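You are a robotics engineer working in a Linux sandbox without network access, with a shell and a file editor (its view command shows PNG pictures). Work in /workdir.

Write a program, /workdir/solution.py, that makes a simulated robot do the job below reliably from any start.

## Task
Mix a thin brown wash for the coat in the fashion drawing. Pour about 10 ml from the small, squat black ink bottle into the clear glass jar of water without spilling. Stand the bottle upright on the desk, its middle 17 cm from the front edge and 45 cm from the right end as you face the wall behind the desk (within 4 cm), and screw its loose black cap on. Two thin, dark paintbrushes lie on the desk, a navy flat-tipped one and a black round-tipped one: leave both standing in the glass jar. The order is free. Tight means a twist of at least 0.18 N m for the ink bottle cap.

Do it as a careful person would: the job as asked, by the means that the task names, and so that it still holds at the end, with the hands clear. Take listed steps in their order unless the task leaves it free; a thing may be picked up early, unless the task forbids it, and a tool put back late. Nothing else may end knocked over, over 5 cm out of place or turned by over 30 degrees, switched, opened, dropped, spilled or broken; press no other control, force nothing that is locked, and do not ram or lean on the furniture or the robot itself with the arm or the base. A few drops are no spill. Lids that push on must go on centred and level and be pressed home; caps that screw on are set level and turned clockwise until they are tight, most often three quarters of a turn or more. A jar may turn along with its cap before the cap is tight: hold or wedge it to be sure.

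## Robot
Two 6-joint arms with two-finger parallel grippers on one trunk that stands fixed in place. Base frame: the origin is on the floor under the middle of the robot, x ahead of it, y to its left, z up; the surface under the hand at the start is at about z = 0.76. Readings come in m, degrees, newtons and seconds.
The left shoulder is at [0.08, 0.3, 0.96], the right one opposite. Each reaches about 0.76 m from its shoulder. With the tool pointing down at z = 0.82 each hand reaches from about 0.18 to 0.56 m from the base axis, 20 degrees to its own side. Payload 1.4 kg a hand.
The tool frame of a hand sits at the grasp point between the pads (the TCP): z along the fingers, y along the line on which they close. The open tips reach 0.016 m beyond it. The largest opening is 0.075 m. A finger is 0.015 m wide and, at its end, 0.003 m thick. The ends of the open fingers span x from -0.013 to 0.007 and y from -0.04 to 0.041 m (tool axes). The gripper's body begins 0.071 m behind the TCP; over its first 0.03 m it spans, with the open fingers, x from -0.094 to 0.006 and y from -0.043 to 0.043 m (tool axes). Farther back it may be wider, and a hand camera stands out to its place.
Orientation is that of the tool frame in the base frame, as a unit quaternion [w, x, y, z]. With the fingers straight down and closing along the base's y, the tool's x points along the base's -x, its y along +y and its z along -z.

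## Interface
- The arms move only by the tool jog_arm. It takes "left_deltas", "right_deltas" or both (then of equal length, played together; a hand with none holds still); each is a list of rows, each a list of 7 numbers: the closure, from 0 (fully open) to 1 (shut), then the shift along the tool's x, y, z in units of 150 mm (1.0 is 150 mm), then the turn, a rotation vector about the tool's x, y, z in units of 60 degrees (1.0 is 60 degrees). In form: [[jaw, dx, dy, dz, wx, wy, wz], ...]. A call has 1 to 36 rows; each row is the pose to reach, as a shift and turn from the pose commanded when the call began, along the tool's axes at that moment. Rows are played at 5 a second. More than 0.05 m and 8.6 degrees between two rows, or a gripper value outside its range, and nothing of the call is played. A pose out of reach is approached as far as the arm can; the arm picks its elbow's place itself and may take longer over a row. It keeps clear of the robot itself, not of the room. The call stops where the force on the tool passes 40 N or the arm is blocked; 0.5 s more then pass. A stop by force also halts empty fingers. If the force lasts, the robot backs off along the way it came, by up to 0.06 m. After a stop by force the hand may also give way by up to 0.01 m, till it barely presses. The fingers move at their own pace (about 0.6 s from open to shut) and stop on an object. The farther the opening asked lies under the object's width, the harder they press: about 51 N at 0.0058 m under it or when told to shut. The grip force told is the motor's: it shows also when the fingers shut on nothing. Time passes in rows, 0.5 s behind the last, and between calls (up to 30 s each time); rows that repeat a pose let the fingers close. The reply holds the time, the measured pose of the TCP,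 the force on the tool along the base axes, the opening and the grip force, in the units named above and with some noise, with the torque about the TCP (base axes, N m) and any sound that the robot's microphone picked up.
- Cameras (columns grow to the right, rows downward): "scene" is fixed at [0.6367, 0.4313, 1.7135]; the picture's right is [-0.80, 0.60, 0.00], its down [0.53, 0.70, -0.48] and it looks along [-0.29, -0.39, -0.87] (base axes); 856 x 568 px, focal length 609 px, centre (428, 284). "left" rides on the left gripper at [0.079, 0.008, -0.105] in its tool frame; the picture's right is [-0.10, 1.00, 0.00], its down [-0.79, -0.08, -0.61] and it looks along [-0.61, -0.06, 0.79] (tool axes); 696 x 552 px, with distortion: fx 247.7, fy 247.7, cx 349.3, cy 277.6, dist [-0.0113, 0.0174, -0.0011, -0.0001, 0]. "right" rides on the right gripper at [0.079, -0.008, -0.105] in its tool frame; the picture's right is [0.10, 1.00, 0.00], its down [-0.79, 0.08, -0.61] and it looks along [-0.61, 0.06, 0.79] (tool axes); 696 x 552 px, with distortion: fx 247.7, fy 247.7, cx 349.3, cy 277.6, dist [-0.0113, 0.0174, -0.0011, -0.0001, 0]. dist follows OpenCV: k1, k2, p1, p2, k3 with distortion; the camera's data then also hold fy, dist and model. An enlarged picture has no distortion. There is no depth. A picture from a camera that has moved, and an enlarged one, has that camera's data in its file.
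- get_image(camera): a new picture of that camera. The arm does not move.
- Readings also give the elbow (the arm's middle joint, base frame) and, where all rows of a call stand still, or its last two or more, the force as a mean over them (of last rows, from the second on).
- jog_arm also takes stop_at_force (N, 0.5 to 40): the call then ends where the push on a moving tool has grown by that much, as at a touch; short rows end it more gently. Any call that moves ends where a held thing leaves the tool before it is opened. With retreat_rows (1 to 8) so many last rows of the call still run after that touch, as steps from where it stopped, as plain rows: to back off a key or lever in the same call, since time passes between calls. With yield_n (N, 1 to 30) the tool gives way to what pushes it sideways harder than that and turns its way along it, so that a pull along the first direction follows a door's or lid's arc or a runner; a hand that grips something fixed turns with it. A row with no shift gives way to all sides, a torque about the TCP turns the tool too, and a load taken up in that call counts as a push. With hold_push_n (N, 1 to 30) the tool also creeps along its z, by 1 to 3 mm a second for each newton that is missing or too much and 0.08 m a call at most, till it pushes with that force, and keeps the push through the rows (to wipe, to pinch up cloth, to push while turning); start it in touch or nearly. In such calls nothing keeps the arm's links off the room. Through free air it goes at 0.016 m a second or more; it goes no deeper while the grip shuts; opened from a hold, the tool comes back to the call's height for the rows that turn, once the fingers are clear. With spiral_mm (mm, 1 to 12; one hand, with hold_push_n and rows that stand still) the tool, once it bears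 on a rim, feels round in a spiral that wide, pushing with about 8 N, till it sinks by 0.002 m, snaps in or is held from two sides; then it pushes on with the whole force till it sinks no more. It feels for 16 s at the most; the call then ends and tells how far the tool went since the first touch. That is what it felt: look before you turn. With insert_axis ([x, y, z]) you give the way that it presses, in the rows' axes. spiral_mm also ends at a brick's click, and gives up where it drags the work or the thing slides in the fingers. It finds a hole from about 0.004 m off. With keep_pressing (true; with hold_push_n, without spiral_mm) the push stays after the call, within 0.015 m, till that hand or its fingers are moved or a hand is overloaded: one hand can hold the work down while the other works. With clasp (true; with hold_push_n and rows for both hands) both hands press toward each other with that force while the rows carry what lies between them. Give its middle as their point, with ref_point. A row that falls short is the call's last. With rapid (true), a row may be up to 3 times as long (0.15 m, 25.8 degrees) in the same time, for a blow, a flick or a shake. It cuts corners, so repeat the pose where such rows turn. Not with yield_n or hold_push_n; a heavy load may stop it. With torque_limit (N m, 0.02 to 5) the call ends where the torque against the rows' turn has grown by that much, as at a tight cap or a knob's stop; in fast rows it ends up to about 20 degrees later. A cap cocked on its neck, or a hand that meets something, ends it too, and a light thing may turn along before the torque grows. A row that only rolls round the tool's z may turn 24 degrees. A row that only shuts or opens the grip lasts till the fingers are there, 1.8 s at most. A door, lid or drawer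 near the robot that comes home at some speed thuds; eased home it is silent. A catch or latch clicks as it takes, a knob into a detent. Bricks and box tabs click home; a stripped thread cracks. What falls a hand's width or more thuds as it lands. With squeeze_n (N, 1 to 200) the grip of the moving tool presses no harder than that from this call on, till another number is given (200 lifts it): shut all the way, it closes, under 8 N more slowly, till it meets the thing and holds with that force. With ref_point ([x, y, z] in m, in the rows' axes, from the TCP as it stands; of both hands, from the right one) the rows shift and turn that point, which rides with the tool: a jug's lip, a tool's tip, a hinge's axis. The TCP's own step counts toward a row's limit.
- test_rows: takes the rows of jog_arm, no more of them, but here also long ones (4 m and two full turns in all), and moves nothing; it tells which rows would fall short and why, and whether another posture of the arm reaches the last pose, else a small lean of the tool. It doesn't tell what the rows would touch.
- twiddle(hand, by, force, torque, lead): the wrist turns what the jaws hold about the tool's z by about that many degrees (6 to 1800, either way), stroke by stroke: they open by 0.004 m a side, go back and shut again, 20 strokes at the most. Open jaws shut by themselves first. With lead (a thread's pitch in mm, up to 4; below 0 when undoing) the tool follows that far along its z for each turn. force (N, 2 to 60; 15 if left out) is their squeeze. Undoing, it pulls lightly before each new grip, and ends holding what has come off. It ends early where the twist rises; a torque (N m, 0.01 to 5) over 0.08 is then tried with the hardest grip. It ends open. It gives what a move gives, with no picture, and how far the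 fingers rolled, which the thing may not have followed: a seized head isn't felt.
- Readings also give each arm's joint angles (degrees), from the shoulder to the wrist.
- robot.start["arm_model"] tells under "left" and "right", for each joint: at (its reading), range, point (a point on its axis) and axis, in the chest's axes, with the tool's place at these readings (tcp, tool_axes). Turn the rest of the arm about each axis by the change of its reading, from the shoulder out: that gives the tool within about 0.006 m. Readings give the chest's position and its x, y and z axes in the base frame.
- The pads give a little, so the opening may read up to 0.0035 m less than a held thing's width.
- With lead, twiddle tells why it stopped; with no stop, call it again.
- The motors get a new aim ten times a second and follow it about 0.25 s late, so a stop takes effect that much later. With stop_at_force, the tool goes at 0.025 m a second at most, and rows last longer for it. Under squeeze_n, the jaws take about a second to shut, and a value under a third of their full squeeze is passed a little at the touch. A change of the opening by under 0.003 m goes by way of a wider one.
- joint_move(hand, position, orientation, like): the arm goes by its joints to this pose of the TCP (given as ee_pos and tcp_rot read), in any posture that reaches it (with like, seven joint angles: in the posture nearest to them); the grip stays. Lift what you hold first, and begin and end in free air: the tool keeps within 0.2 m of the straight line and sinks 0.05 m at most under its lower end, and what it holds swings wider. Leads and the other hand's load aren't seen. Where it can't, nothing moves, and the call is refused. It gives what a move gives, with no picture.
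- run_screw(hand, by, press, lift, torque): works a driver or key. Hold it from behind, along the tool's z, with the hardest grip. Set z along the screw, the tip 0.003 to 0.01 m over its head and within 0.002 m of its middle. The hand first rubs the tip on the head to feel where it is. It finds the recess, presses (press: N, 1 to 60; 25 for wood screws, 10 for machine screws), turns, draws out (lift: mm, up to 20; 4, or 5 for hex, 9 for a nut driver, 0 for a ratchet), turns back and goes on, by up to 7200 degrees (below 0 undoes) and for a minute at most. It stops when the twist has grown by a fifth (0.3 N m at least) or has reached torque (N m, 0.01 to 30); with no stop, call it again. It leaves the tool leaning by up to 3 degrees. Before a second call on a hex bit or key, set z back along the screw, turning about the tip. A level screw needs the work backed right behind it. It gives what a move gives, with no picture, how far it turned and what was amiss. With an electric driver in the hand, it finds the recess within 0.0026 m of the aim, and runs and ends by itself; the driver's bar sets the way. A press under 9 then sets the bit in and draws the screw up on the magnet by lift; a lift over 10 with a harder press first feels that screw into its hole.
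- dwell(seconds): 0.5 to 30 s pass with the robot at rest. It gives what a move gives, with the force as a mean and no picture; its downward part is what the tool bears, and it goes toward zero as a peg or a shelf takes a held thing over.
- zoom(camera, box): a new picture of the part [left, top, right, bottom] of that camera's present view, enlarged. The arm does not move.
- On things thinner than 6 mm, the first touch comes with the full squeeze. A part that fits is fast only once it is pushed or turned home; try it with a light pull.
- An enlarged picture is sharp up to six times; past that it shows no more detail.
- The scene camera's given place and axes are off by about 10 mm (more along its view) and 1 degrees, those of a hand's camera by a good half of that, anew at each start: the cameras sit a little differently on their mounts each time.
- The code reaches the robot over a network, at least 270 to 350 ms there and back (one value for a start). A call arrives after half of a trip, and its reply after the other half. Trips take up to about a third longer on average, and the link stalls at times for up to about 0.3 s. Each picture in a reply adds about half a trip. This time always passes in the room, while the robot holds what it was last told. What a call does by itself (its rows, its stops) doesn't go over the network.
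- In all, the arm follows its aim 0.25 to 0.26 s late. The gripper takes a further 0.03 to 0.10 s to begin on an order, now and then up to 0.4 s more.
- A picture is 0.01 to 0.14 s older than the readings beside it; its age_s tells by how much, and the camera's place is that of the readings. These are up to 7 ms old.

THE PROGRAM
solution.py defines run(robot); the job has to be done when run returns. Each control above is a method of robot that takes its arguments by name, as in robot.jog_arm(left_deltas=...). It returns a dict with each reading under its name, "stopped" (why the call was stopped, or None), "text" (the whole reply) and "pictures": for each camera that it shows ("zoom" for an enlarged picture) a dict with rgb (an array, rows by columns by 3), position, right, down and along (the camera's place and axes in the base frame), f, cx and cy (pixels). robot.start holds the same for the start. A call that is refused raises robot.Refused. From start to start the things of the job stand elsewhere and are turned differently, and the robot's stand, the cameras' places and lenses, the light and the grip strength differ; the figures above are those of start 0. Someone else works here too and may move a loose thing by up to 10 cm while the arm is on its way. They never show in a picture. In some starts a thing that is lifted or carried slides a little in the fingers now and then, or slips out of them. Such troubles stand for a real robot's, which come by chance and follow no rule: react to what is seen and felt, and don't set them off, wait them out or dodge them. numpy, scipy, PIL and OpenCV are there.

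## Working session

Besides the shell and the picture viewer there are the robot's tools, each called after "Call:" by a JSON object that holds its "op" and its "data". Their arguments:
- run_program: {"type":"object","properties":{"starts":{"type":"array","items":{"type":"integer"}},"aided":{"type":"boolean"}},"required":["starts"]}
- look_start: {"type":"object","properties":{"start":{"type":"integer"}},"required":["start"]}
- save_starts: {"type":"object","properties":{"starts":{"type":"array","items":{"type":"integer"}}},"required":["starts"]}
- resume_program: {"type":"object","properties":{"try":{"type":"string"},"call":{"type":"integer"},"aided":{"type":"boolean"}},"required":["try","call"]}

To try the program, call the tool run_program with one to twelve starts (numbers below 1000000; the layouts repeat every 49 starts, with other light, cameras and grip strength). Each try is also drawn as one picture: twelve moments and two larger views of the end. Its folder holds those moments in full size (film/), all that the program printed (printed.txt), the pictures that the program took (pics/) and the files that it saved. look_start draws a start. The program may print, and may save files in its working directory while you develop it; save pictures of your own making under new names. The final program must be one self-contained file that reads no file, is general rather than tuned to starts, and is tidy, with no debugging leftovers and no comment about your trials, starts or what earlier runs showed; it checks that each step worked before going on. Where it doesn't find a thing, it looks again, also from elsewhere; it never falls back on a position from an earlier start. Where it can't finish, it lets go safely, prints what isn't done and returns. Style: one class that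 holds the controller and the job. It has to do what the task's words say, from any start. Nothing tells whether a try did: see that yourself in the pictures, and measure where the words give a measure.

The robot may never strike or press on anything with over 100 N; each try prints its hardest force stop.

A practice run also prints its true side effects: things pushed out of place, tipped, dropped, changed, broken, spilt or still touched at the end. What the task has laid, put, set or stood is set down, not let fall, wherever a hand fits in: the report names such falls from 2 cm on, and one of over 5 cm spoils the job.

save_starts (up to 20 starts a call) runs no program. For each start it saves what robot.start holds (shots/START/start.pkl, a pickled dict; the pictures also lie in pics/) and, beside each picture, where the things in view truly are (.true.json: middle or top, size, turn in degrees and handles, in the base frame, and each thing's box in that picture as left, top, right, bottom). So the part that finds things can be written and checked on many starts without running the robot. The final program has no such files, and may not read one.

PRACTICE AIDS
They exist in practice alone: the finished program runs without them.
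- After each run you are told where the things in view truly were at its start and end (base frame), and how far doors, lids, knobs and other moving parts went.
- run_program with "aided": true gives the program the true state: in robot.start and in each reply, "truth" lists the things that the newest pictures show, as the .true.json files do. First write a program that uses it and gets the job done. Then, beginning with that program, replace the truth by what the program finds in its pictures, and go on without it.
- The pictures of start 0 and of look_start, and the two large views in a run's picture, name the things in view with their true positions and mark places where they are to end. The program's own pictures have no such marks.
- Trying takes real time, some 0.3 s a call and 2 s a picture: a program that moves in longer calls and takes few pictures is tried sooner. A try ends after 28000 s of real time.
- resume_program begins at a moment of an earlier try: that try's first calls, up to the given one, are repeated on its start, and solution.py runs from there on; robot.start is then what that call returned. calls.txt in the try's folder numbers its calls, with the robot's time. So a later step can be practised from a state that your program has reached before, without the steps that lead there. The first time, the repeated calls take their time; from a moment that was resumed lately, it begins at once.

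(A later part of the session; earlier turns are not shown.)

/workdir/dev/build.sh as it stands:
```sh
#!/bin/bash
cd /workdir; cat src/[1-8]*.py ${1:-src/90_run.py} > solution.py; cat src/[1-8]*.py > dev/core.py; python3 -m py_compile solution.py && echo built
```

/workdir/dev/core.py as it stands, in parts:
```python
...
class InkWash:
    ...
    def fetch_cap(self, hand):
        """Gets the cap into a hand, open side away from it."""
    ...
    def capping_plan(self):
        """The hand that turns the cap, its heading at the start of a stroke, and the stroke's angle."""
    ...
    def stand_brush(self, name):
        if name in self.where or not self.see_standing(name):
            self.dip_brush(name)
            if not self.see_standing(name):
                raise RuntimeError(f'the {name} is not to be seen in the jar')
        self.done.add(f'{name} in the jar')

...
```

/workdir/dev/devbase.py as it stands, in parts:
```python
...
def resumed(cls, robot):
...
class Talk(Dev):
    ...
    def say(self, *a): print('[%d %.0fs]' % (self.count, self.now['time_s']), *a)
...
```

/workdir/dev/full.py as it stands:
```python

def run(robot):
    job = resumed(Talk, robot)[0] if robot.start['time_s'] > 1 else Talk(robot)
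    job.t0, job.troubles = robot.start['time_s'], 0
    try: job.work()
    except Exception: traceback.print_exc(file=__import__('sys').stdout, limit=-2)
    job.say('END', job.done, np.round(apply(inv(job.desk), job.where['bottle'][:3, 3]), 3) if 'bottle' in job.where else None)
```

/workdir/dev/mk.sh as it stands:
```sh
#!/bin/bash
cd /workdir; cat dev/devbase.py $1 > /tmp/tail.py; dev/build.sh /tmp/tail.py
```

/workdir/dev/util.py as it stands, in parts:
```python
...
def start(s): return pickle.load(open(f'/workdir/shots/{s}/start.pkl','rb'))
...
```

```bash
cd /workdir && cat src/30_vision.py src/40_find.py src/60_survey.py
```

```text
# ---------------------------------------------------------------- pictures

def make_view(picture, T=None):
    """A picture with its lens and pose, and with its colours sorted."""
    if T is None:
        u, _, v = np.linalg.svd(np.c_[picture['right'], picture['down'], picture['along']])
        T = pose(u @ v, picture['position'])
    rgb = np.asarray(picture['rgb'])
    log = np.log(cv2.GaussianBlur(rgb.astype(np.float32), (0, 0), 0.8) + 4)
    red, yellow = log[..., 0] - log[..., 1], log[..., 1] - log[..., 2]
    desk = (red > 0.1) & (red < 0.56) & (yellow > 0.54) & (log[..., 0] > 4.1)
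    grey = rgb.astype(np.float32) @ np.float32([0.35, 0.5, 0.15]) + 5
    bright = grey / desk_level(grey, desk, np.percentile(grey, 70))
    pale = 1 - yellow / desk_level(yellow, desk, 0.75)
    return SimpleNamespace(
        rgb=rgb, T=T, f=picture['f'], centre=np.array([picture['cx'], picture['cy']]) - 0.5,
        dist=np.asarray(picture.get('dist', np.zeros(5)), float), hand=None, clear=np.ones(rgb.shape[:2], bool),
        desk=desk, light=np.log(grey), bright=bright, pale=pale,
        dark=np.clip((0.8 - bright) / 0.5, 0, 1), inky=np.clip((0.85 - bright) / 0.25, 0, 1),
        watery=np.clip(pale / 0.24, 0, 1) * np.clip((0.8 - pale) / 0.15, 0, 1) * (bright > 0.5))


def desk_level(image, desk, default):
    """The value that an image has on the bare desk around each pixel."""
    usual = np.median(image[desk]) if desk.mean() > 0.01 else default
    mask = desk.astype(np.float32)
    total, count = (cv2.GaussianBlur(cv2.resize(a, None, fx=0.125, fy=0.125, interpolation=cv2.INTER_AREA), (0, 0), 5)
                    for a in (image * mask, mask))
    return cv2.resize((total + 0.03 * usual) / (count + 0.03), image.shape[::-1])


def project(view, points):
    """Pixels of points in the base frame; far outside the picture for points that it cannot show."""
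    X = (np.asarray(points, float) - view.T[:3, 3]) @ view.T[:3, :3]
    z = np.maximum(X[..., 2], 1e-4)
    x, y = X[..., 0] / z, X[..., 1] / z
    r = np.minimum(x * x + y * y, 4.0)
    k1, k2, p1, p2, _ = view.dist
    g = 1 + k1 * r + k2 * r * r
    uv = np.stack([x * g + 2 * p1 * x * y + p2 * (r + 2 * x * x), y * g + p1 * (r + 2 * y * y) + 2 * p2 * x * y], -1)
    return np.where((r < 4.0)[..., None], view.centre + view.f * uv, -9999.0)


def rays(view, uv):
    """Directions, in the camera's frame, through pixels."""
    n = (np.asarray(uv, float).reshape(-1, 1, 2) - view.centre) / view.f
    n = cv2.undistortPoints(n, np.eye(3), view.dist).reshape(-1, 2)
    return np.c_[n, np.ones(len(n))]


def hit(T, directions, height=0.0):
    """Where a camera's rays meet a level plane."""
    d = directions @ T[:3, :3].T
    return T[:3, 3] + d * ((DESK + height - T[2, 3]) / d[:, 2])[:, None]


def sample(image, uv, outside=0.0):
    """An image's values at pixels of any shape."""
    flat = np.asarray(uv, np.float32).reshape(-1, 2)
    padded = np.zeros((-(-len(flat) // 1024) * 1024, 2), np.float32)
    padded[:len(flat)] = flat
    values = cv2.remap(np.asarray(image, np.float32), padded.reshape(-1, 1024, 2), None, cv2.INTER_LINEAR,
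                       borderValue=(outside,) * 4)
    return values.reshape((-1,) + image.shape[2:])[:len(flat)].reshape(uv.shape[:-1] + image.shape[2:])


def make_plan(low, high, step):
    """A top-down grid on the desk's plane."""
    x, y = np.meshgrid(np.arange(low[0], high[0], step), np.arange(low[1], high[1], step), indexing='ij')
    return SimpleNamespace(low=np.array(low[:2], float), step=step, points=on_desk(np.stack([x, y], -1)))


def cells(plan, points):
    """Where points lie in an image on a grid, as its pixels."""
    return ((points[..., :2] - plan.low) / plan.step)[..., ::-1]


def search_plan(desk, step, near=None, depth=0.54):
    """A grid whose cells are marked where a thing can be within reach, or near a given place."""
    low, high = ((0.0, -0.85), (0.9, 0.85)) if near is None else (near[:2] - 0.24, near[:2] + 0.24)
    plan = make_plan(low, high, step)
    x, y, _ = np.moveaxis(apply(inv(desk), plan.points), -1, 0)
    far = np.min([np.linalg.norm((plan.points - shoulder(hand))[..., :2], axis=-1) for hand in SIDE], axis=0)
    plan.allowed = (x > 0.005) & (x < depth) & (y > 0.02) & (far < 0.82)
    if near is not None:
        plan.allowed &= np.linalg.norm((plan.points - near)[..., :2], axis=-1) < 0.17
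    return plan


def footprint(view, points):
    """The size of a pixel on the desk."""
    d = points - view.T[:3, 3]
    far = np.linalg.norm(d, axis=-1)
    return far / view.f * np.maximum(d @ view.T[:3, 2] / far, 0) ** 1.5 / np.sqrt(np.abs(d[..., 2]) / far)


def blur_within(image, mask, sigma):
    mask = mask.astype(np.float32)
    return cv2.GaussianBlur(image * mask, (0, 0), sigma) / np.maximum(cv2.GaussianBlur(mask, (0, 0), sigma), 1e-4)


def grain(view, plan):
    """The fine pattern of the bare desk from above, and where the view shows it."""
    uv = project(view, plan.points)
    bare = cv2.erode((view.desk & view.clear).astype(np.uint8), np.ones((5, 5), np.uint8))
    mask = (sample(bare, uv) > 0.99) & (footprint(view, plan.points) < 0.003)
    light = sample(view.light, uv)
    pattern = blur_within(light, mask, 0.0012 / plan.step) - blur_within(light, mask, 0.005 / plan.step)
    return np.clip(pattern, -0.025, 0.025) * mask, mask


def match_patches(pattern, mask, reference, half, reach, stride):
    """Pairs of cells at which patches of one pattern recur in another."""
    pairs = []
    filled = cv2.blur(mask.astype(np.float32), (2 * half + 1,) * 2)
    for i, j in zip(*grid(np.arange(half, mask.shape[0] - half, stride), np.arange(half, mask.shape[1] - half, stride))):
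        if filled[i, j] < 0.7:
            continue
        i0, j0 = max(i - half - reach, 0), max(j - half - reach, 0)
        window = reference[i0:i + half + reach + 1, j0:j + half + reach + 1]
        if np.count_nonzero(window) < 0.3 * window.size:
            continue
        r = cv2.matchTemplate(window + 1e-4, pattern[i - half:i + half + 1, j - half:j + half + 1], cv2.TM_CCORR_NORMED)
        a, b = np.unravel_index(r.argmax(), r.shape)
        if r[a, b] > 0.3 and 0 < a < r.shape[0] - 1 and 0 < b < r.shape[1] - 1:
            da = (r[a - 1, b] - r[a + 1, b]) / (2 * (r[a - 1, b] - 2 * r[a, b] + r[a + 1, b]) - 1e-9)
            db = (r[a, b - 1] - r[a, b + 1]) / (2 * (r[a, b - 1] - 2 * r[a, b] + r[a, b + 1]) - 1e-9)
            pairs.append((i, j, i0 + half + a + da, j0 + half + b + db))
    return np.array(pairs).reshape(-1, 4)


def nudged(T, x):
    """A pose turned about its own origin by x[:3] degrees and shifted by x[3:] millimetres."""
    return pose(turned(x[:3]) @ T[:3, :3], T[:3, 3] + np.asarray(x[3:]) / 1000)


def fit_camera(T, directions, points):
    """The camera pose near T whose rays meet the desk at the points, the misses in mm, and the fit's sharpness."""
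    for _ in range(4):
        trials = np.array([(hit(nudged(T, x), directions) - points)[:, :2].ravel() * 1000
                           for x in np.r_[np.zeros((1, 6)), 0.01 * np.eye(6)]])
        weight = 1 / np.sqrt(1 + (trials[0] / max(2 * np.median(np.abs(trials[0])), 0.4)) ** 2)
        J = (trials[1:] - trials[0]).T / 0.01 * weight[:, None]
        T = nudged(T, -np.linalg.solve(J.T @ J + 1e-3 * np.eye(6), J.T @ (trials[0] * weight)))
    return T, (hit(T, directions) - points)[:, :2].ravel() * 1000, J.T @ J


def locate(view, plan, reference, rough):
    """Moves a view to the pose at which it matches the desk's grain; gives that fix, or None."""
    begun = view.T
    stages = ((22, 75, 30, 0.005),) * rough + ((20, 14, 20, 0.002), (16, 4, 14, 0.0012))
    for half, reach, stride, tolerance in stages:
        pairs = match_patches(*grain(view, plan), reference, half, reach, stride)
        seen, true = plan.low + pairs[:, :2] * plan.step, plan.low + pairs[:, 2:] * plan.step
        good = cv2.findHomography(seen, true, cv2.RANSAC, tolerance, maxIters=4000)[1] if len(pairs) >= 10 else None
        if good is None or good.sum() < 9:
            view.T = begun
            return None
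        good = good.ravel() > 0
        directions, points = (on_desk(seen[good]) - view.T[:3, 3]) @ view.T[:3, :3], on_desk(true[good])
        view.T, _, sharpness = fit_camera(view.T, directions, points)
    if len(points) < 30:
        view.T = begun
        return None
    keep = np.linspace(0, len(points) - 1, min(len(points), 150)).astype(int)
    spread = np.sqrt(np.diag(np.linalg.inv(sharpness + 1e-3 * np.eye(6)))) * 0.8
    return SimpleNamespace(T=view.T, directions=directions[keep], points=points[keep], spread=spread)


def finger_tips(views, hand):
    """Rays to the tips of the open fingers, which stay dark while the desk passes behind them."""
    view = SimpleNamespace(**{**vars(views[0]), 'T': camera_mount(hand)})
    light = np.percentile([v.light - np.median(v.light[v.desk]) for v in views], 75, axis=0)
    light = cv2.resize(np.exp(light).astype(np.float32), None, fx=4, fy=4, interpolation=cv2.INTER_CUBIC)
    tips = []
    for u, v in project(view, FINGER_TIPS):
        left, top = int(4 * (u - 45)), int(4 * (v - 45))
        part = light[top:top + 400, left:left + 360]
        dark = part < (np.percentile(part, 3) + np.median(part[:40])) / 2
        labels, count = ndimage.label(dark)
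        sizes = ndimage.sum(dark, labels, np.arange(1, count + 1))
        rows, columns = np.nonzero(labels == 1 + np.argmax(sizes))
        near = rows <= rows.min() + 4
        tips.append(((left + columns[near].mean() + 0.5) / 4 - 0.5, (top + rows.min()) / 4 - 0.5))
    return rays(view, tips)


# ---------------------------------------------------------------- finding things

def find_desk(views):
    """The desk's frame (front right corner, x toward the wall, y to the left), and whether the right end was seen."""
    plan = make_plan((-0.5, -1.3), (1.5, 1.0), 0.005)
    bare, shown = np.zeros(plan.points.shape[:2]), np.zeros(plan.points.shape[:2])
    for view in views:
        uv = project(view, plan.points)
        weight = (footprint(view, plan.points) < 0.008) / (footprint(view, plan.points) + 0.002)
        bare += weight * sample(view.desk, uv)
        shown += weight * sample(view.clear & (view.desk | (view.light > np.median(view.light[view.desk]) - 0.8)), uv)
    desk = ndimage.binary_opening(bare > np.maximum(0.5 * shown, 1), iterations=3)
    labels, count = ndimage.label(desk)
    desk = np.isin(labels, 1 + np.nonzero(ndimage.sum(desk, labels, np.arange(1, count + 1)) > 200)[0])
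    beyond = (shown > 1) & (bare < 0.2 * shown)
    rim = plan.points[ndimage.binary_dilation(beyond, iterations=2) & desk & ~ndimage.binary_erosion(desk)][:, :2]
    inside = plan.points[desk][::3, :2]
    if len(inside) < 500:
        raise RuntimeError('the desk is not in view')

    def edge(normal):
        offset = np.percentile(inside @ normal, 0.3)
        along = rim @ normal
        on = np.abs(along - offset) < 0.008
        return on.sum(), np.median(along[on]) - 0.8 * plan.step if on.any() else offset, rim[on]

    def support(angle):
        count, offset, _ = edge(rot(EZ, angle)[:2, 0])
        return (count + 0.5 * edge(rot(EZ, angle)[:2, 1])[0]) * (offset > 0.05)

    angle = max(np.arange(-62, 62, 0.5), key=support)
    front = edge(rot(EZ, angle)[:2, 0])[2] @ rot(EZ, angle)[:2, :2]
    angle -= np.degrees(np.polyfit(front[:, 1], front[:, 0], 1)[0])
    R = rot(EZ, angle)
    count, right, _ = edge(R[:2, 1])
    return pose(R, R @ (edge(R[:2, 0])[1], right, 0)), count > 20

    # ------------------------------------------------------------ looking

    def mask_arms(self, view, hands=SIDE):
        """Marks the pixels that the arms may cover."""
        covered = np.zeros(view.clear.shape, np.uint8)
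        for hand in hands:
            centres, radii = self.balls(hand, self.joints(hand))
            depths = (centres - view.T[:3, 3]) @ view.T[:3, 2]
            for uv, radius, depth in zip(project(view, centres), radii, depths):
                if depth > 0.02 and uv[0] > -9000:
                    size = int(view.f * (radius + 0.012) / depth * 1.15)
                    cv2.circle(covered, (int(uv[0]), int(uv[1])), size, 1, -1)
        view.clear &= covered == 0

    def mask_own_hand(self, view, hand):
        """Marks the pixels that the camera's own gripper covers."""
        local = SimpleNamespace(**{**vars(view), 'T': self.mount(hand)})
        fingers = finger_points(self.opening(hand))
        body = np.stack(grid((-0.1, -0.04, 0.008), (-0.07, 0, 0.07), (-0.06, -0.09, -0.105)), -1)
        covered = np.zeros(view.clear.shape, np.uint8)
        for part in (fingers[fingers[:, 1] < 0], fingers[fingers[:, 1] > 0], body):
            uv = project(local, part) if len(part) else np.zeros((0, 2))
            if np.any(uv[:, 0] > -9000):
                cv2.fillConvexPoly(covered, cv2.convexHull(uv[uv[:, 0] > -9000].astype(np.int32)), 1)
        size = 2 * int(view.f / 90) + 1
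        view.clear &= cv2.dilate(covered, np.ones((size, size), np.uint8)) == 0

    def zoom(self, camera, T, points, least):
        """An enlarged picture around points, at least so many pixels of the whole view wide."""
        whole = make_view(self.lenses[camera], T)
        uv = project(whole, np.atleast_2d(points))
        uv = uv[uv[:, 0] > -9000]
        size = np.array(whole.rgb.shape[1::-1])
        if not len(uv):
            return None
        low, high = np.clip(uv.min(0), 0, size), np.clip(uv.max(0), 0, size)
        if np.any(uv.max(0) < 8) or np.any(uv.min(0) > size - 8):
            return None
        half = size / 2 * min(max(((high - low) / size).max(), least / size[0]), 1)
        middle = np.clip((low + high) / 2, half, size - half)
        box = [int(v) for v in np.r_[middle - half, middle + half]]
        view = make_view(self.call('zoom', camera=camera, box=box)['pictures']['zoom'], T)
        view.hand = camera if camera in SIDE else None
        self.mask_arms(view, [hand for hand in SIDE if hand != camera])
        if view.hand:
            self.mask_own_hand(view, camera)
        return view

    def look(self, hand, rough=False):
        """A picture of a hand's camera. Where it shows enough of the desk, it adds to the arm's calibration."""
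        picture = self.call('get_image', camera=hand)['pictures'][hand]
        view = make_view(picture, self.camera(hand))
        view.hand = hand
        self.mask_arms(view, [OTHER[hand]])
        self.mask_own_hand(view, hand)
        view.fix = locate(view, self.plan, self.reference, rough)
        if view.fix:
            view.fix.hand, view.fix.q, view.fix.slack = hand, self.joints(hand), self.slack[hand]
            self.fixes.append(view.fix)
            if not rough:
                self.fit_arms()
        return view

    def scene_tiles(self):
        """The desk within reach, as enlarged pictures of the scene camera."""
        tiles = []
        for x, y in zip(*grid((0.3, 0.66), (-0.42, 0.0, 0.42))):
            corners = on_desk(np.stack(grid((x - 0.19, x + 0.19), (y - 0.22, y + 0.22)), -1))
            tiles.append(self.zoom('scene', self.scene, corners, 140))
        return [tile for tile in tiles if tile is not None]

    def draw_reference(self, tiles):
        total, count = 0, 0
        for tile in tiles:
            tile.T = self.scene
            pattern, mask = grain(tile, self.plan)
            total, count = total + pattern, count + mask
        self.reference = (total / np.maximum(count, 1)).astype(np.float32)

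    # ------------------------------------------------------------ calibration

    def arm_misfit(self, hand, errors, carry=lambda T: T):
        """How far an arm with these errors is from explaining its camera's fixes, in standard deviations."""
        misfit = [(errors - ERROR_MEAN) / ERROR_SPREAD]
        mount, fixes = self.mount(hand, errors), [fix for fix in self.fixes if fix.hand == hand]
        if fixes:
            q, slack = np.array([fix.q for fix in fixes]), np.array([fix.slack for fix in fixes])
            model = self.true_chain(hand, q, errors, slack)[-1] @ mount
            seen = carry(np.array([fix.T for fix in fixes]))
            off = np.c_[turn_of(seen[:, :3, :3] @ inv(model)[:, :3, :3]), (seen - model)[:, :3, 3] * 1000]
            misfit.append((off / np.hypot([fix.spread for fix in fixes], (0.08,) * 3 + (0.35,) * 3)).ravel())
        if hand in self.tips:
            tips = apply(inv(mount), FINGER_TIPS)
            misfit.append((tips / tips[:, 2:] - self.tips[hand])[:, :2].ravel() / 0.003)
        return np.concatenate(misfit)

    def fit_arms(self):
        for hand in SIDE:
            self.errors[hand] = least_squares(lambda errors: self.arm_misfit(hand, errors), self.errors[hand],
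                                              loss='soft_l1', f_scale=2, x_scale=ERROR_SPREAD, max_nfev=8).x

    def calibrate(self):
        """Finds the scene camera's true pose and the errors of both arms from the fixes."""
        seen = [(fix.points - self.scene[:3, 3]) @ self.scene[:3, :3] for fix in self.fixes]

        def refit(tilt):
            scene = nudged(self.scene, np.r_[tilt, 0, 0, 0, 0])
            return scene, [fit_camera(fix.T, fix.directions, hit(scene, s)) for fix, s in zip(self.fixes, seen)]

        tilt = least_squares(lambda t: np.concatenate([fit[1] for fit in refit(t - 1)[1]] + [(t - 1) * 0.3]),
                             np.ones(2), loss='soft_l1', f_scale=0.4, diff_step=0.02, max_nfev=8).x - 1
        self.scene, fits = refit(tilt)
        for fix, fit in zip(self.fixes, fits):
            fix.T = fit[0]
        centre = on_desk(self.scene[:3, 3])

        def carried(x, T):
            R = rot(EZ, x[2])
            return pose(R @ T[..., :3, :3],
                        centre + (1 + x[3] / 1000) * (T[..., :3, 3] - centre) @ R.T + np.r_[x[:2], 0] / 1000)

        def misfit(x):
            return np.concatenate([x[:4] / (12, 12, 1.2, 20)] + [self.arm_misfit(hand, errors, lambda T: carried(x, T))
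                                                                 for hand, errors in zip(SIDE, np.split(x[4:], 2))])

        x = least_squares(misfit, np.r_[np.zeros(4), ERROR_MEAN, ERROR_MEAN], max_nfev=15).x
        x = least_squares(misfit, x, loss='soft_l1', f_scale=2, max_nfev=15).x
        self.errors = dict(zip(SIDE, np.split(x[4:], 2)))
        self.scene = carried(x, self.scene)
        for fix in self.fixes:
            fix.T = carried(x, fix.T)

    def park(self, hand):
        """Draws an arm back to its own side, out of the cameras' way."""
        parked = np.array([SIDE[hand] * 58, -5, 112, 38, 0, 0.0])
        if np.abs(self.joints(hand) - parked).max() > 3:
            self.jaw[hand] = self.jaw[hand] if self.held[hand] else OPEN
            self.travel(hand, parked)

    def survey_postures(self, hand, count):
        """Varied postures from which a hand's camera sees much of the desk's grain."""
        n = 2500
        place = np.c_[self.random.uniform((0.22, -0.6), (0.68, 0.6), (n, 2)), self.random.uniform(0.92, 1.0, n)]
        heading = heading_of(place - shoulder(hand)) + self.random.uniform(-90, 90, n)
        R = leaning(heading, self.random.uniform(0, 60, n)) @ rot(EZ, self.random.uniform(-180, 180, n))
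        q = self.solve(hand, pose(R, place))
        q = q[(joint_room(q) > 6) & (q[:, 2] > 48) & (q[:, 2] < 140) & (q[:, 1] > -30)]
        q = q[self.room(hand, q) > 0.03]
        known = ndimage.uniform_filter((self.reference != 0).astype(np.float32), 31)
        through = np.c_[np.stack(grid(np.linspace(-1.1, 1.1, 9), np.linspace(-1.0, -0.15, 5)), -1), np.ones(45)]
        share = []
        for T in self.true_chain(hand, q)[-1] @ self.mount(hand):
            points = hit(T, through)
            near = ((through @ T[:3, :3].T)[:, 2] < 0) & (np.linalg.norm(points - T[:3, 3], axis=1) < 0.5)
            share.append(np.mean(near * sample(known, cells(self.plan, points))))
        share = np.array(share)
        if not len(q):
            return []
        q = q[share >= min(0.45, np.sort(share)[::-1][:40][-1])]
        scale = np.array([18, 18, 25, 25, 18, 55])
        chosen = [np.argmin(np.linalg.norm((q - np.median(q, 0)) / scale, axis=1))]
        while len(chosen) < min(count, len(q)):
            chosen.append(np.argmax(cdist(q / scale, q[chosen] / scale).min(1)))
        left, order = list(q[chosen]), [self.joints(hand)]
        while left:
            order.append(left.pop(int(np.argmin([np.abs(p - order[-1]).max() for p in left]))))
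        return order[1:]

    def tour(self, hand, count, rough=False):
        """Pictures of a hand's camera from all over the desk."""
        views = []
        for q in self.survey_postures(hand, count):
            path = self.route(hand, q)
            if path is not None and not self.follow(hand, path):
                self.call('dwell', seconds=0.5)
                views.append(self.look(hand, rough=rough))
        return views

    def survey(self):
        """Finds the desk, calibrates the cameras and the arms, and gives the pictures taken."""
        first, self.fixes = make_view(self.lenses['scene']), []
        self.desk = find_desk([first])[0]
        for hand in SIDE:
            self.anchor(hand)
            self.slide(hand, shifted(self.tcp(hand), 0.035 * EZ), speed=0.6)
            self.park(hand)
        whole = make_view(self.call('get_image', camera='scene')['pictures']['scene'], self.scene)
        self.desk = find_desk([first, whole])[0]
        tiles = self.scene_tiles()
        self.draw_reference(tiles)
        views = []
        for hand in SIDE:
            for count in (7, 6):
                views += [view for view in self.tour(hand, count, rough=True) if view.fix]
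                if sum(view.hand == hand for view in views) >= 5:
                    break
            else:
                raise RuntimeError(f'the {hand} camera does not recognise the desk')
            self.tips[hand] = finger_tips([view for view in views if view.hand == hand], hand)
            self.park(hand)
        self.calibrate()
        self.draw_reference(tiles)
        whole.T = self.scene
        for view in views:
            view.T = view.fix.T
        views = tiles + views
        self.desk, complete = find_desk([whole] + views)
        for hand in ('right', 'left'):
            if not complete:
                self.desk, complete = find_desk([whole] + views + self.tour(hand, 8))
                self.park(hand)
        return views
```

```bash
cd /workdir && cat src/42_things.py; dev/mk.sh dev/full.py; ls runs/017_start4 runs/017_start23 | head -80
```

```text
def pixel_size(view, points):
    return np.linalg.norm(points - view.T[:3, 3], axis=-1) / view.f


def shown(view, points, posts=()):
    """Whether a view shows points: within the picture, not behind an arm and not behind one of the posts."""
    seen = sample(view.clear, project(view, points)) > 0.99
    for centre, radius, top in posts:
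        ray = view.T[:3, 3] - points
        share = ((centre - points)[..., :2] * ray[..., :2]).sum(-1) / (ray[..., :2] ** 2).sum(-1)
        share = np.clip(share, 0, np.maximum((top - points[..., 2]) / np.maximum(ray[..., 2], 1e-3), 0))
        seen &= np.linalg.norm((points + share[..., None] * ray - centre)[..., :2], axis=-1) > radius
    return seen


def from_above(views, plan, height, names, posts=()):
    """The views' images on a level plane, averaged by their sharpness there, and where any view shows it."""
    points = plan.points + height * EZ
    total, count = np.zeros((len(names),) + points.shape[:2], np.float32), np.zeros(points.shape[:2], np.float32)
    for view in views:
        inside = np.argwhere(sample(view.clear, project(view, points[::8, ::8])) > 0)
        if not len(inside):
            continue
        part = tuple(slice(max(8 * a - 8, 0), 8 * b + 9) for a, b in zip(inside.min(0), inside.max(0)))
        p = points[part]
        steep = unit(view.T[:3, 3] - p)[..., 2]
        weight = shown(view, p, posts) * (steep > 0.3) * steep ** 2 / (footprint(view, p) * 1000 + 0.7) ** 2
        uv = project(view, p)
        count[part] += weight
        for image, name in zip(total, names):
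            image[part] += weight * sample(getattr(view, name), uv)
    return *(total / np.maximum(count, 1e-6)), count > 0.01


def ring_mean(image, known, plan, inner, outer):
    """Means over a ring around each cell; zero where too little of the ring is known."""
    steps = np.arange(-int(outer / plan.step), int(outer / plan.step) + 1) * plan.step
    radius = np.hypot(steps[:, None], steps)
    kernel = ((radius >= inner) & (radius <= outer)).astype(np.float32)
    total, count = (cv2.filter2D(a.astype(np.float32), -1, kernel / kernel.sum(), borderType=cv2.BORDER_CONSTANT)
                    for a in (image * known, known))
    return total / np.maximum(count, 0.75)


def peaks(score, plan, least, count=4):
    tops = np.argwhere((score == ndimage.maximum_filter(score, int(0.04 / plan.step))) & (score > least) & plan.allowed)
    return [plan.points[i, j] for i, j in sorted(tops, key=lambda cell: -score[tuple(cell)])[:count]]


def rod(begin, end, radius=BRUSH_RADIUS):
    return np.array([(0, begin), (radius, begin), (radius, end), (0, end)])


def outline(view, T, profile):
    """Points on the outline of a turned shape at T, and the directions that lead out of it across the view."""
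    eye = apply(inv(T), view.T[:3, 3])
    out = unit(np.diff(profile, axis=0)[:, ::-1] * (1, -1))
    around = rot(EZ, np.arange(0, 360, 6.0))[:, :, 0]
    facing = out[:, :1] * (around @ eye - profile[:-1, :1]) + out[:, 1:] * (eye[2] - profile[:-1, 1:]) > 0
    convex = out[:-1, 0] * out[1:, 1] - out[:-1, 1] * out[1:, 0] > 0
    i, j = np.nonzero((facing[:-1] != facing[1:]) & convex[:, None])
    parts = [(profile[i + 1], out[i] + out[i + 1], around[j], np.cross(EZ, around[j]))]
    for a, b, n in zip(profile, profile[1:], out):
        cosine = (n @ a - n[1] * eye[2]) / (n[0] * np.hypot(*eye[:2]) + 1e-12)
        for side in (-1, 1) if abs(cosine) < 1 else ():
            way = rot(EZ, heading_of(eye) + side * np.degrees(np.arccos(cosine)))[:, 0]
            places = np.linspace(a, b, 3 + int(np.linalg.norm(b - a) / 0.0013))[1:-1]
            parts.append((places, *(np.tile(v, (len(places), 1)) for v in (n, way, (b - a)[0] * way + (b - a)[1] * EZ))))
    place, normal, way, tangent = (np.concatenate(column) for column in zip(*parts))
    points = place[:, :1] * way + place[:, 1:] * EZ
    across = unit(np.cross(points - eye, tangent))
    across *= np.sign((across * (normal[:, :1] * way + normal[:, 1:] * EZ)).sum(1))[:, None]
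    sight = (points + 0.001 * across)[:, None] + unit(points - eye)[:, None] * np.linspace(-0.05, 0.05, 41)[:, None]
    free = np.all(np.hypot(sight[..., 0], sight[..., 1]) >= np.interp(sight[..., 2], *profile[1:-1].T[::-1], 0, 0), 1)
    return apply(T, points[free]), across[free] @ T[:3, :3].T


def edges(view, image, points, across, reach, least):
    """How far along the given directions an image falls most steeply; NaN where it falls by less than least."""
    pixel = np.median(pixel_size(view, points))
    step = max(pixel / 2, reach / 30, 0.00012)
    n = int(reach / step) + 1
    uv = project(view, points[:, None] + np.arange(-n - 4, n + 5)[:, None] * step * across[:, None])
    values = sample(image, uv)
    fall = -ndimage.gaussian_filter1d(values, 1.3, order=1)[:, 3:-3]
    k = 1 + np.argmax(fall[:, 1:-1] * (1 - 0.4 * np.linspace(-1, 1, 2 * n + 1) ** 2), axis=1)
    rows = np.arange(len(k))
    a, b, c = (fall[rows, k + d] for d in (-1, 0, 1))
    offset = (k - n - 1 + np.clip((a - c) / np.minimum(2 * (a - 2 * b + c), -1e-9), -0.5, 0.5)) * step
    visible = sample(view.clear, uv)[rows[:, None], k[:, None] + np.arange(7)].min(1) > 0.99
    return np.where(visible & (values[rows, k] - values[rows, k + 6] > least), offset, np.nan), visible, pixel


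def fit_shape(views, T, profile, spread, reach, image='dark', least=0.3):
    """Moves a turned shape onto its outline in the views, by turns and shifts along its own axes whose likely
    sizes are spread (degrees, mm). Gives its pose and the share of the visible outline that was found."""
    spread, moved, found, total = np.maximum(spread, 1e-4), np.zeros(6), 0, 0
    for scale in (1, 0.6, 0.35, 0.2, 0.2):
        rows, found, total = [], 0, 0
        for view in views:
            points, across = outline(view, T, profile)
            if shown(view, points).sum() < 6:
                continue
            offset, visible, pixel = edges(view, getattr(view, image), points, across, max(reach * scale, 0.0012), least)
            good, noise = ~np.isnan(offset), np.hypot(0.25, 500 * pixel)
            local, way = apply(inv(T), points[good]) * 1000, across[good] @ T[:3, :3]
            rows.append(np.c_[np.radians(np.cross(local, way)), way, offset[good] * 1000] / noise)
            found += (np.abs(offset[good]) < 0.0006 + 0.5 * pixel).sum() / noise
            total += max(visible.sum(), 0.4 * len(points)) / noise
        if sum(map(len, rows)) < 12:
            return T, 0.0
        rows, x = np.concatenate(rows), np.zeros(6)
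        for _ in range(8):
            miss = rows[:, 6] - rows[:, :6] @ x
            weight = 0.2 / (1 + (miss / max(1.5 * np.median(np.abs(miss)), 0.7)) ** 2) ** 2
            J = rows[:, :6] * weight[:, None]
            x = np.linalg.solve(J.T @ rows[:, :6] + np.diag(spread ** -2.0), J.T @ rows[:, 6] - moved / spread ** 2)
        T, moved = T @ pose(turned(x[:3]), x[3:] / 1000), moved + x
    return T, found / total


def best_place(fits, needed):
    T, support = max(fits, key=lambda fit: fit[1], default=(None, 0))
    return T[:3, 3] if support > needed else None


def find_bottle(views, plan, profile, posts=()):
    """The foot of the ink bottle: a black dome with desk around it."""
    dark, desk, known = from_above(views, plan, 0.028, ('dark', 'desk'), posts)
    score = np.minimum(ring_mean(dark, known, plan, 0, 0.014), ring_mean(dark, known, plan, 0.014, 0.02))
    score *= 1 - ring_mean(dark, known, plan, 0.028, 0.038)
    score *= np.minimum(ring_mean(desk, known, plan, 0.032, 0.05) / 0.35, 1)
    return best_place([fit_shape(views, pose(p=place), profile, (0, 0, 0, 10, 10, 0), 0.007)
                       for place in peaks(score, plan, 0.45)], 0.5)


def find_cap(views, plan, posts=()):
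    """The pose of the cap, a low black ring, with z toward its opening, in which a pale liner shows."""
    dark, desk, known = from_above(views, plan, 0.007, ('dark', 'desk'), posts)
    score = ring_mean(dark, known, plan, 0.006, 0.0125) * (1 - ring_mean(dark, known, plan, 0.017, 0.023))
    score *= np.minimum(ring_mean(desk, known, plan, 0.018, 0.032) / 0.3, 1)
    foot = best_place([fit_shape(views, pose(p=place), CAP, (0, 0, 0, 10, 10, 0), 0.005)
                       for place in peaks(score, plan, 0.42)], 0.45)
    if foot is None:
        return None
    inside = make_plan(foot - 0.012, foot + 0.012, 0.0005)
    bright, radius = from_above(views, inside, 0.008, ('bright',))[0], np.linalg.norm(inside.points - foot, axis=-1)
    open_up = bright[radius < 0.004].mean() - bright[np.abs(radius - 0.0095) < 0.0015].mean() > 0.18
    return pose(p=foot) if open_up else cap_at(foot + CAP_HEIGHT * EZ)


def find_clear_water(views, plan, level, guesses):
    """Clear water shows as a surface that is greyer than the desk seen through the glass around it."""
    places = list(guesses)
    for height in (0.045, 0.06, 0.075) if level is None else (level - DESK,):
        watery, desk, known = from_above(views, plan, height, ('watery', 'desk'))
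        score = ring_mean(watery, known, plan, 0, 0.034) * (1 - ring_mean(watery, known, plan, 0.043, 0.065))
        score *= np.minimum(ring_mean(desk, known, plan, 0.05, 0.08) / 0.35, 1)
        places += [place + height * EZ for place in peaks(score, plan, 0.3, 3)]
    spread = (0, 0, 0, 10, 10, 10 if level is None else 0.5)
    return best_place([fit_shape(views, pose(p=place), SURFACE, spread, 0.012, 'pale', 0.06) for place in places], 0.35)


def find_inky_water(views, plan, level):
    """Inky water shows as a dark body, from its surface down to the desk."""
    score = 1
    for height in (0.01, level - DESK):
        inky, desk, known = from_above(views, plan, height, ('inky', 'desk'))
        score = score * ring_mean(inky, known, plan, 0, WATER_RADIUS)
        score *= np.minimum(ring_mean(desk * (1 - inky), known, plan, 0.045, 0.07) / 0.2, 1)
    body = rod(DESK + 0.004 - level, 0.002, WATER_RADIUS + 0.0005)
    return best_place([fit_shape(views, pose(p=on_desk(place, level - DESK)), body, (0, 0, 0, 4, 4, 0), 0.005, 'inky')
                       for place in peaks(score, plan, 0.45, 2)], 0.25)


def find_jar(views, plan, level=None, guesses=()):
    """The middle of the surface of the water in the jar."""
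    water = None if level is None else find_inky_water(views, plan, level)
    return find_clear_water(views, plan, level, guesses) if water is None else water


def lying(point, direction):
    """The frame of a brush that lies on the desk: z along it, x up."""
    direction = unit(direction * (1, 1, 0))
    return pose(np.c_[EZ, np.cross(direction, EZ), direction], on_desk(point, BRUSH_RADIUS))


def rod_pattern(views, T, along, posts=()):
    """Along a frame's z: the brightness across a thin rod against its background, how much paler its middle is,
    and where these are known."""
    points = apply(T, along[:, None] * EZ)
    offsets = np.array([-7, -6, -3.4, -1.4, -0.7, 0, 0.7, 1.4, 3.4, 6, 7]) / 1000
    total, count = np.zeros((2, len(along), len(offsets))), np.zeros(len(along))
    for view in views:
        across = np.cross(T[:3, 2], unit(points - view.T[:3, 3]))
        strip = points[:, None] + offsets[:, None] * unit(across)[:, None]
        bright, pale = (sample(image, project(view, strip)) for image in (view.bright, view.pale))
        behind = np.minimum(bright[:, :2].mean(1), bright[:, -2:].mean(1))
        weight = shown(view, strip, posts).all(1) * (behind > 0.5) * np.linalg.norm(across, axis=1)
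        weight = weight / (pixel_size(view, points) * 1000 + 0.4) ** 3
        total += weight[:, None] * np.array([bright / np.maximum(behind, 0.5)[:, None], pale])
        count += weight
    bright, pale = total / np.maximum(count, 1e-9)[:, None]
    return bright[:, 2:-2], pale[:, 4:-4].mean(1) - pale[:, [0, -1]].max(1), count > 0.02


def match_brush(views, T, name, reach, posts=()):
    """Slides a brush's pattern along a frame's z. Gives the frame at the bristles' tip and the length that fits."""
    ferrule, handle, end, length = BRUSHES[name]
    along = np.arange(-reach - 0.015, reach + length + 0.015, 0.001)
    across, pale, known = rod_pattern(views, T, along, posts)
    core = ndimage.uniform_filter1d(across[:, 2:-2].mean(1), 3)
    dark = np.clip((0.62 - across[:, 1:-1].min(1)) / 0.12, -1, 1)
    if (known & (dark > 0)).sum() < 50:
        return T, -1.0
    thin = np.clip((across[:, [0, -1]].mean(1) - 0.68) / 0.08, -1, 1)
    metal = np.minimum((core - np.percentile(core[known & (dark > 0)], 40) - 0.06) / 0.06,
                       np.maximum(pale - 0.25, 0.72 - core) / 0.1)
    signs = (np.minimum(-dark, 0), np.zeros(len(along)), np.clip(metal, -1, 1), np.minimum(dark, thin),
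             np.clip((core - 1.2) / 0.15, -1, 1))
    s = np.arange(-0.015, length + 0.0145, 0.001)
    part = np.select([s < -0.002, s < ferrule, s < handle, s < end, s < length], range(5), 0)
    sums = np.array([np.correlate(sign * known, 1.0 * (part == k), 'valid') for k, sign in enumerate(signs)]) / 1000
    gain = ndimage.uniform_filter1d((2, 0, 1.5, 1, 1.5) @ sums, 3)
    k = np.argmax(gain)
    return T @ pose(p=(along[k] + 0.015) * EZ), gain[k] if sums[2, k] > -0.004 else 0.0


def align_brush(views, T, name, reach):
    return fit_shape(views, T, rod(*BRUSHES[name][1:3]), (3, 0, 0, 0, 4, 0), reach, least=0.2)[0]


def find_brushes(views, plan, names, posts=()):
    """The frames of brushes on the desk, by name: thin dark rods with a paler ferrule at the bristles' end."""
    bright, known = from_above(views, plan, BRUSH_RADIUS, ('bright',), posts)
    bright = np.where(known, np.minimum(bright, 1), 0).astype(np.float32)
    beside = cv2.morphologyEx(bright, cv2.MORPH_CLOSE, cv2.getStructuringElement(cv2.MORPH_ELLIPSE, (11, 11)))
    thin = ((bright < 0.72 * beside) & (beside > 0.65) & known & plan.allowed).astype(np.uint8)
    segments = cv2.HoughLinesP(thin, 1, np.pi / 360, 35, minLineLength=45, maxLineGap=6)
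    ends = [plan.points[s[1::2], s[0::2]] for s in ([] if segments is None else segments.reshape(-1, 4))]
    lines, fits = [], {name: [(0.1, None, name)] for name in names}
    for a, b in sorted(ends, key=lambda pair: -np.linalg.norm(pair[0] - pair[1])):
        if len(lines) > 24 or any(np.all(np.abs(apply(inv(T), [a, b])[:, 1:]) < (0.005, 0.16)) for T in lines):
            continue
        half = np.linalg.norm(b - a) / 2
        line = fit_shape(views, lying((a + b) / 2, b - a), rod(-half, half), (4, 0, 0, 0, 4, 0), 0.004, least=0.2)[0]
        lines.append(line)
        for name, way in product(names, (line[:3, 2], -line[:3, 2])):
            T, gain = match_brush(views, lying(line[:3, 3] - 0.1 * way, way), name, 0.1, posts)
            if sample(plan.allowed, cells(plan, apply(T, [(0, 0, 0.02), (0, 0, 0.06)]))).all():
                fits[name].append((gain, T, len(lines)))
    choices = [choice for choice in product(*fits.values()) if len({fit[2] for fit in choice}) == len(choice)]
    best = max(choices, key=lambda choice: sum(fit[0] for fit in choice))
    return {name: align_brush(views, T, name, 0.002) for name, (_, T, _) in zip(names, best) if T is not None}


def find_standing(views, jar, name):
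    """The frame of a brush that stands in the jar, leaning on the rim; it is known by how far its handle reaches."""
    azimuth, skew, tilt = grid(np.arange(0, 360, 3), np.arange(-48, 49, 4), np.arange(4, 36, 1.0))
    R = rot(EZ, azimuth + skew) @ rot(EY, tilt)
    rim = jar + (JAR_MOUTH - BRUSH_RADIUS) * rot(EZ, azimuth)[..., 0] + JAR_HEIGHT * EZ
    tips = rim - R[..., 2] * (JAR_HEIGHT - JAR_FLOOR) / R[:, 2, 2:]
    poses = pose(R, tips)[np.linalg.norm((tips - jar)[:, :2], axis=1) < WATER_RADIUS + 0.002]
    points = apply(poses, (BRUSHES[name][2] - np.linspace(0.005, 0.05, 12))[:, None] * EZ)
    score = np.zeros(points.shape[:2])
    for view in views:
        size = 2 * int(0.006 / pixel_size(view, jar + 0.15 * EZ)) + 3
        disc = cv2.getStructuringElement(cv2.MORPH_ELLIPSE, (size, size))
        beside = cv2.morphologyEx(view.bright, cv2.MORPH_CLOSE, disc)
        thin = cv2.dilate(np.clip(2.5 - 3 * view.bright / beside, 0, 1), np.ones((size // 4,) * 2))
        sign = (2 * cv2.GaussianBlur(thin, (0, 0), size / 10) - 1) * (view.clear & (beside > 0.45))
        score += sample(sign, project(view, points))
    score = np.minimum(score[:, :6].mean(1), score[:, 6:].mean(1))
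    return poses[np.argmax(score)] if score.max() > 1.2 else None
built
runs/017_start23:
c064_0_bottl.png
c068_0_bottl.png
c073_0_bottl.png
c080_0_bottl.png
c082_0_bottl.png
c089_0_bottl.png
c094_0_bottl.png
c096_0_bottl.png
c104_0_bottl.png
c114_0_cap.png
c117_0_cap.png
c123_0_cap.png
c125_0_cap.png
c127_0_cap.png
c144_0_cap.png
c146_0_bottl.png
c148_0_cap.png
c149_0_bottl.png
c168_0_bottl.png
c170_0_bottl.png
c180_0_bottl.png
c187_0_bottl.png
c192_0_bottl.png
c194_0_bottl.png
c241_0_bottl.png
c249_0_black.png
c265_0_black.png
c286_0_navy .png
calls.txt
film
film.png
pics
pour059.key
pour059.pkl
printed.txt
run_cap_down164.key
run_cap_down164.pkl
solution.py
stand_bottle243.key
stand_bottle243.pkl
stand_brush243.key
stand_brush243.pkl
stand_brush276.key
stand_brush276.pkl
stand_brush309.key
stand_brush309.pkl
stand_brush349.key
stand_brush349.pkl
stand_brush391.key
stand_brush391.pkl
start_cap104.key
start_cap104.pkl
tighten_cap180.key
tighten_cap180.pkl
trouble304.key
trouble304.pkl
trouble347.key
trouble347.pkl
trouble389.key
trouble389.pkl
trouble431.key
trouble431.pkl

runs/017_start4:
c063_0_bottl.png
c069_0_bottl.png
c077_0_bottl.png
c080_0_bottl.png
c082_0_bottl.png
c086_0_bottl.png
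c091_0_bottl.png
c093_0_bottl.png
c103_0_bottl.png
c107_0_cap.png
c126_0_cap.png
calls.txt
film
film.png
pics
```

```bash
cd /workdir && cat > dev/e9.py <<'EOF'

def run(robot):
    job, ex = resumed(Talk, robot)
    job.t0, job.troubles = robot.start['time_s'], 0
    try:
        if 'cap on' not in job.done:
            hand, heading, sweep = job.capping_plan()
            job.fetch_cap(hand)
        else:
            job.stand_brush('navy brush')
    except Exception: traceback.print_exc(file=__import__('sys').stdout, limit=-4)
    job.say('END', job.done)
EOF
dev/mk.sh dev/e9.py; cat dev/mk.sh; sed -n '/stand_brush276/,/trouble304/p' runs/017_start23/printed.txt | cut -c1-220
```

```text
built
#!/bin/bash
cd /workdir; cat dev/devbase.py $1 > /tmp/tail.py; dev/build.sh /tmp/tail.py
DUMP stand_brush276 after call 276 t 641.8
[276 642s] > stand_brush navy brush
[276 642s] > pick right navy brush
[281 662s] jar moved 2.0 [0.415 0.113 0.76 ] ([0.422, 0.117, 0.814], -177.0, 0)
[286 674s] close right navy brush  sup 0.72 [0.  1.6 0.4] [-0.  0. -0.] at [0.366 0.071 0.762] tilt 90.0 ([0.269, 0.07, 0.763], -90.0, 90)
[304 705s] shut right navy brush 0.0169 0.0 M [0.01, -0.02, 0.01]
[304 705s] hold right navy brush 0.0169 0.0 lean 10 F [-0.8, -0.9, 1.2]
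Traceback (most recent call last):
  File "solution.py", line 2296, in hold
    try: return super().hold(hand, name, *a, **k)
                ~~~~~~~~~~~~^^^^^^^^^^^^^^^^^^^^^
  File "solution.py", line 1539, in hold
    self.shut(hand, name, WIDTHS[name])
    ~~~~~~~~~^^^^^^^^^^^^^^^^^^^^^^^^^^
  File "solution.py", line 2299, in shut
    try: return super().shut(hand, name, width)
                ~~~~~~~~~~~~^^^^^^^^^^^^^^^^^^^
  File "solution.py", line 1535, in shut
    raise RuntimeError(f'the {hand} hand has missed the {name}')
RuntimeError: the right hand has missed the navy brush
Trouble: the right hand has missed the navy brush.
DUMP trouble304 after call 304 t 705.2
```

Call:
{"op": "resume_program", "data": {"try": "017_start4", "call": 103, "aided": true}}

```text
start 4: the program ran to its end; ended at 409 s after 87 calls; force stops 0; side effects: ink/cap is still touched; something was spilt; picture: runs/027_start4/film.png
truly, at the start (base frame, m): ink bottle middle [0.491, -0.372, 0.784], turned 77.0 degrees; jar of clean water middle [0.503, 0.09, 0.814], turned 42.0 degrees; front right of the desk top [0.43, -0.35, 0.76], turned -90.0 degrees; navy flat brush middle [0.369, 0.02, 0.763], turned -90.0 degrees; black round brush middle [0.53, 0.22, 0.763], turned 90.0 degrees; green sketching pencil middle [0.605, -0.314, 0.764], turned 7.0 degrees; blunt red pencil middle [0.637, -0.325, 0.764], turned 6.0 degrees; eraser middle [0.6, -0.5, 0.766], turned -70.0 degrees; cap of the olive green tube middle [0.613, 0.589, 0.775], turned -101.0 degrees; coat study middle [0.745, 0.188, 0.76], its own corners [[0.598, 0.295, 0.76], [0.595, 0.085, 0.76], [0.892, 0.081, 0.76], [0.895, 0.291, 0.76]], 100% lying open; hair dryer middle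 [0.785, -0.421, 0.787], turned -91.0 degrees; green paint palette middle [0.755, 0.402, 0.762], turned -91.0 degrees; tube of olive green paint middle [0.666, 0.579, 0.768], turned -101.0 degrees; long yellow brush middle [0.706, -0.056, 0.765], turned 132.0 degrees; charcoal pencil middle [0.728, -0.082, 0.764], turned -37.0 degrees; navy fine liner middle [0.706, -0.04, 0.765], turned -48.0 degrees
truly, at the end (base frame, m): ink bottle middle [0.448, -0.199, 0.784], turned -148.0 degrees; jar of clean water middle [0.503, 0.09, 0.814], turned 42.0 degrees; front right of the desk top [0.43, -0.35, 0.76], turned -90.0 degrees; navy flat brush middle [0.369, 0.02, 0.763], turned -90.0 degrees; black round brush middle [0.53, 0.22, 0.763], turned 90.0 degrees; ink bottle cap middle [0.366, -0.057, 0.797], turned 34.0 degrees; long yellow brush middle [0.706, -0.056, 0.765], turned 132.0 degrees; navy fine liner middle [0.706, -0.04, 0.765], turned -48.0 degrees; green sketching pencil middle [0.605, -0.314, 0.764], turned 7.0 degrees; charcoal pencil middle [0.728, -0.082, 0.764], turned -37.0 degrees; blunt red pencil middle [0.637, -0.325, 0.764], turned 6.0 degrees; white pastel pencil middle [0.755, -0.086, 0.764], turned -30.0 degrees; cap of the olive green tube middle [0.613, 0.589, 0.775], turned -101.0 degrees; cap of the burnt umber tube middle [0.603, 0.715, 0.775], turned -94.0 degrees
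 0.02] z 20.5
[120 283s] close right cap  sup 0.95 [0.1 7.9 0.6] [ 0. -0. -0.] at [ 0.651 -0.037  0.759] tilt 0.0 ([0.645, -0.041, 0.766], -90.0, 180)
[120 283s] > pick right cap
[121 283s] jar 1 [ 0.9  0.2 -0. ]
[126 292s] close right cap  sup 0.94 [-0.6 -0.2  0.4] [-0. -0. -0.] at [ 0.65  -0.037  0.759] tilt 0.0 ([0.645, -0.041, 0.766], -90.0, 180)
[134 302s] close right cap  sup 0.57 [-1.8 -0.6 -0.5] [-0. -0. -0.] at [ 0.648 -0.038  0.759] tilt 0.0 ([0.645, -0.041, 0.766], -90.0, 180)
[142 312s] UNSETTLED right 1.8 [-0.7  0.2 -1.6] q [29.2 72.4 41.2 29.  25.8 33.3] lead [-0.1  0.6 -0.1 -0.3  0.   0.3] F [-3.6, -1.3, 1.7] time_s: 311.6
[143 314s] shut right 0.0254 49.5 tip z 8.5
[143 314s] hold right cap 0.0254 49.5 lean 43 F [-5.0, -4.1, 1.6]
[144 314s] close right cap held sup 0.60 [ 0.9 -0.   0.1] [ 0.  0. -0.] at [ 0.649 -0.039  0.759] tilt 0.3 ([0.645, -0.042, 0.766], -90.0, 180)
[145 317s] > hand_over right
[147 323s] close right cap held sup 1.00 [ 2.3 -0.  -0.4] [-0.  0.  0.] at [ 0.356 -0.11   0.866] tilt 79.7 ([0.349, -0.119, 0.866], -179.0, 80)
[149 330s] close right cap held sup 1.00 [ 0.3 -0.  -0.1] [-0. -0.  0.] at [ 0.356 -0.11   0.865] tilt 79.7 ([0.35, -0.119, 0.865], -179.0, 80)
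[152 337s] shut left 0.0258 50.0 tip z 102.8
[152 337s] hold left cap 0.0258 50.0 lean 80 F [-0.7, 1.4, 2.9]
[152 337s] > let_go right
[155 347s] > put left
[158 357s] close left cap held sup 1.00 [ 0.5 -0.1  6.5] [ 0.  0. -0.] at [ 0.376 -0.055  0.8  ] tilt 0.4 ([0.372, -0.055, 0.797], 35.0, 1)
[162 364s] press 4 [0.9, -0.7, 5.3] M [0.02, -0.05, 0.02] z 8.2
[163 365s] press 0.5 [2.9, -2.9, 0.3] M [0.07, 0.0, -0.03] z 8.9
[163 365s] > let_go left
[165 369s] press 0 [-0.1, -0.2, -0.1] M [0.0, -0.03, 0.0] z 16.9
[167 371s] close left cap  sup 0.97 [-0.4 -0.7  3.9] [-0. -0.  0.] at [ 0.371 -0.055  0.768] tilt 0.0 ([0.367, -0.055, 0.766], 34.0, 0)
[167 371s] > pick right cap
[169 379s] jar 1 [ 0.8  0.2 -0. ]
[173 387s] close right cap  sup 0.97 [2.6 1.4 1.1] [-0.  0.  0.] at [ 0.374 -0.054  0.767] tilt 0.0 ([0.367, -0.055, 0.766], 34.0, 0)
[180 396s] close right cap  sup 0.94 [-0.1 -0.3 -0.6] [-0. -0.  0.] at [ 0.373 -0.054  0.768] tilt 0.0 ([0.367, -0.055, 0.766], 34.0, 0)
[188 406s] shut right 0.0254 50.2 tip z 2.9
[188 406s] hold right cap 0.0254 50.2 lean 0 F [-1.4, 0.5, -0.4]
[189 406s] close right cap held sup 0.95 [-0.6  0.1 -1.4] [-0. -0. -0.] at [ 0.375 -0.054  0.769] tilt 0.3 ([0.368, -0.055, 0.767], 34.0, 0)
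[190 409s] END {'desk surveyed', 'ink poured'}
```

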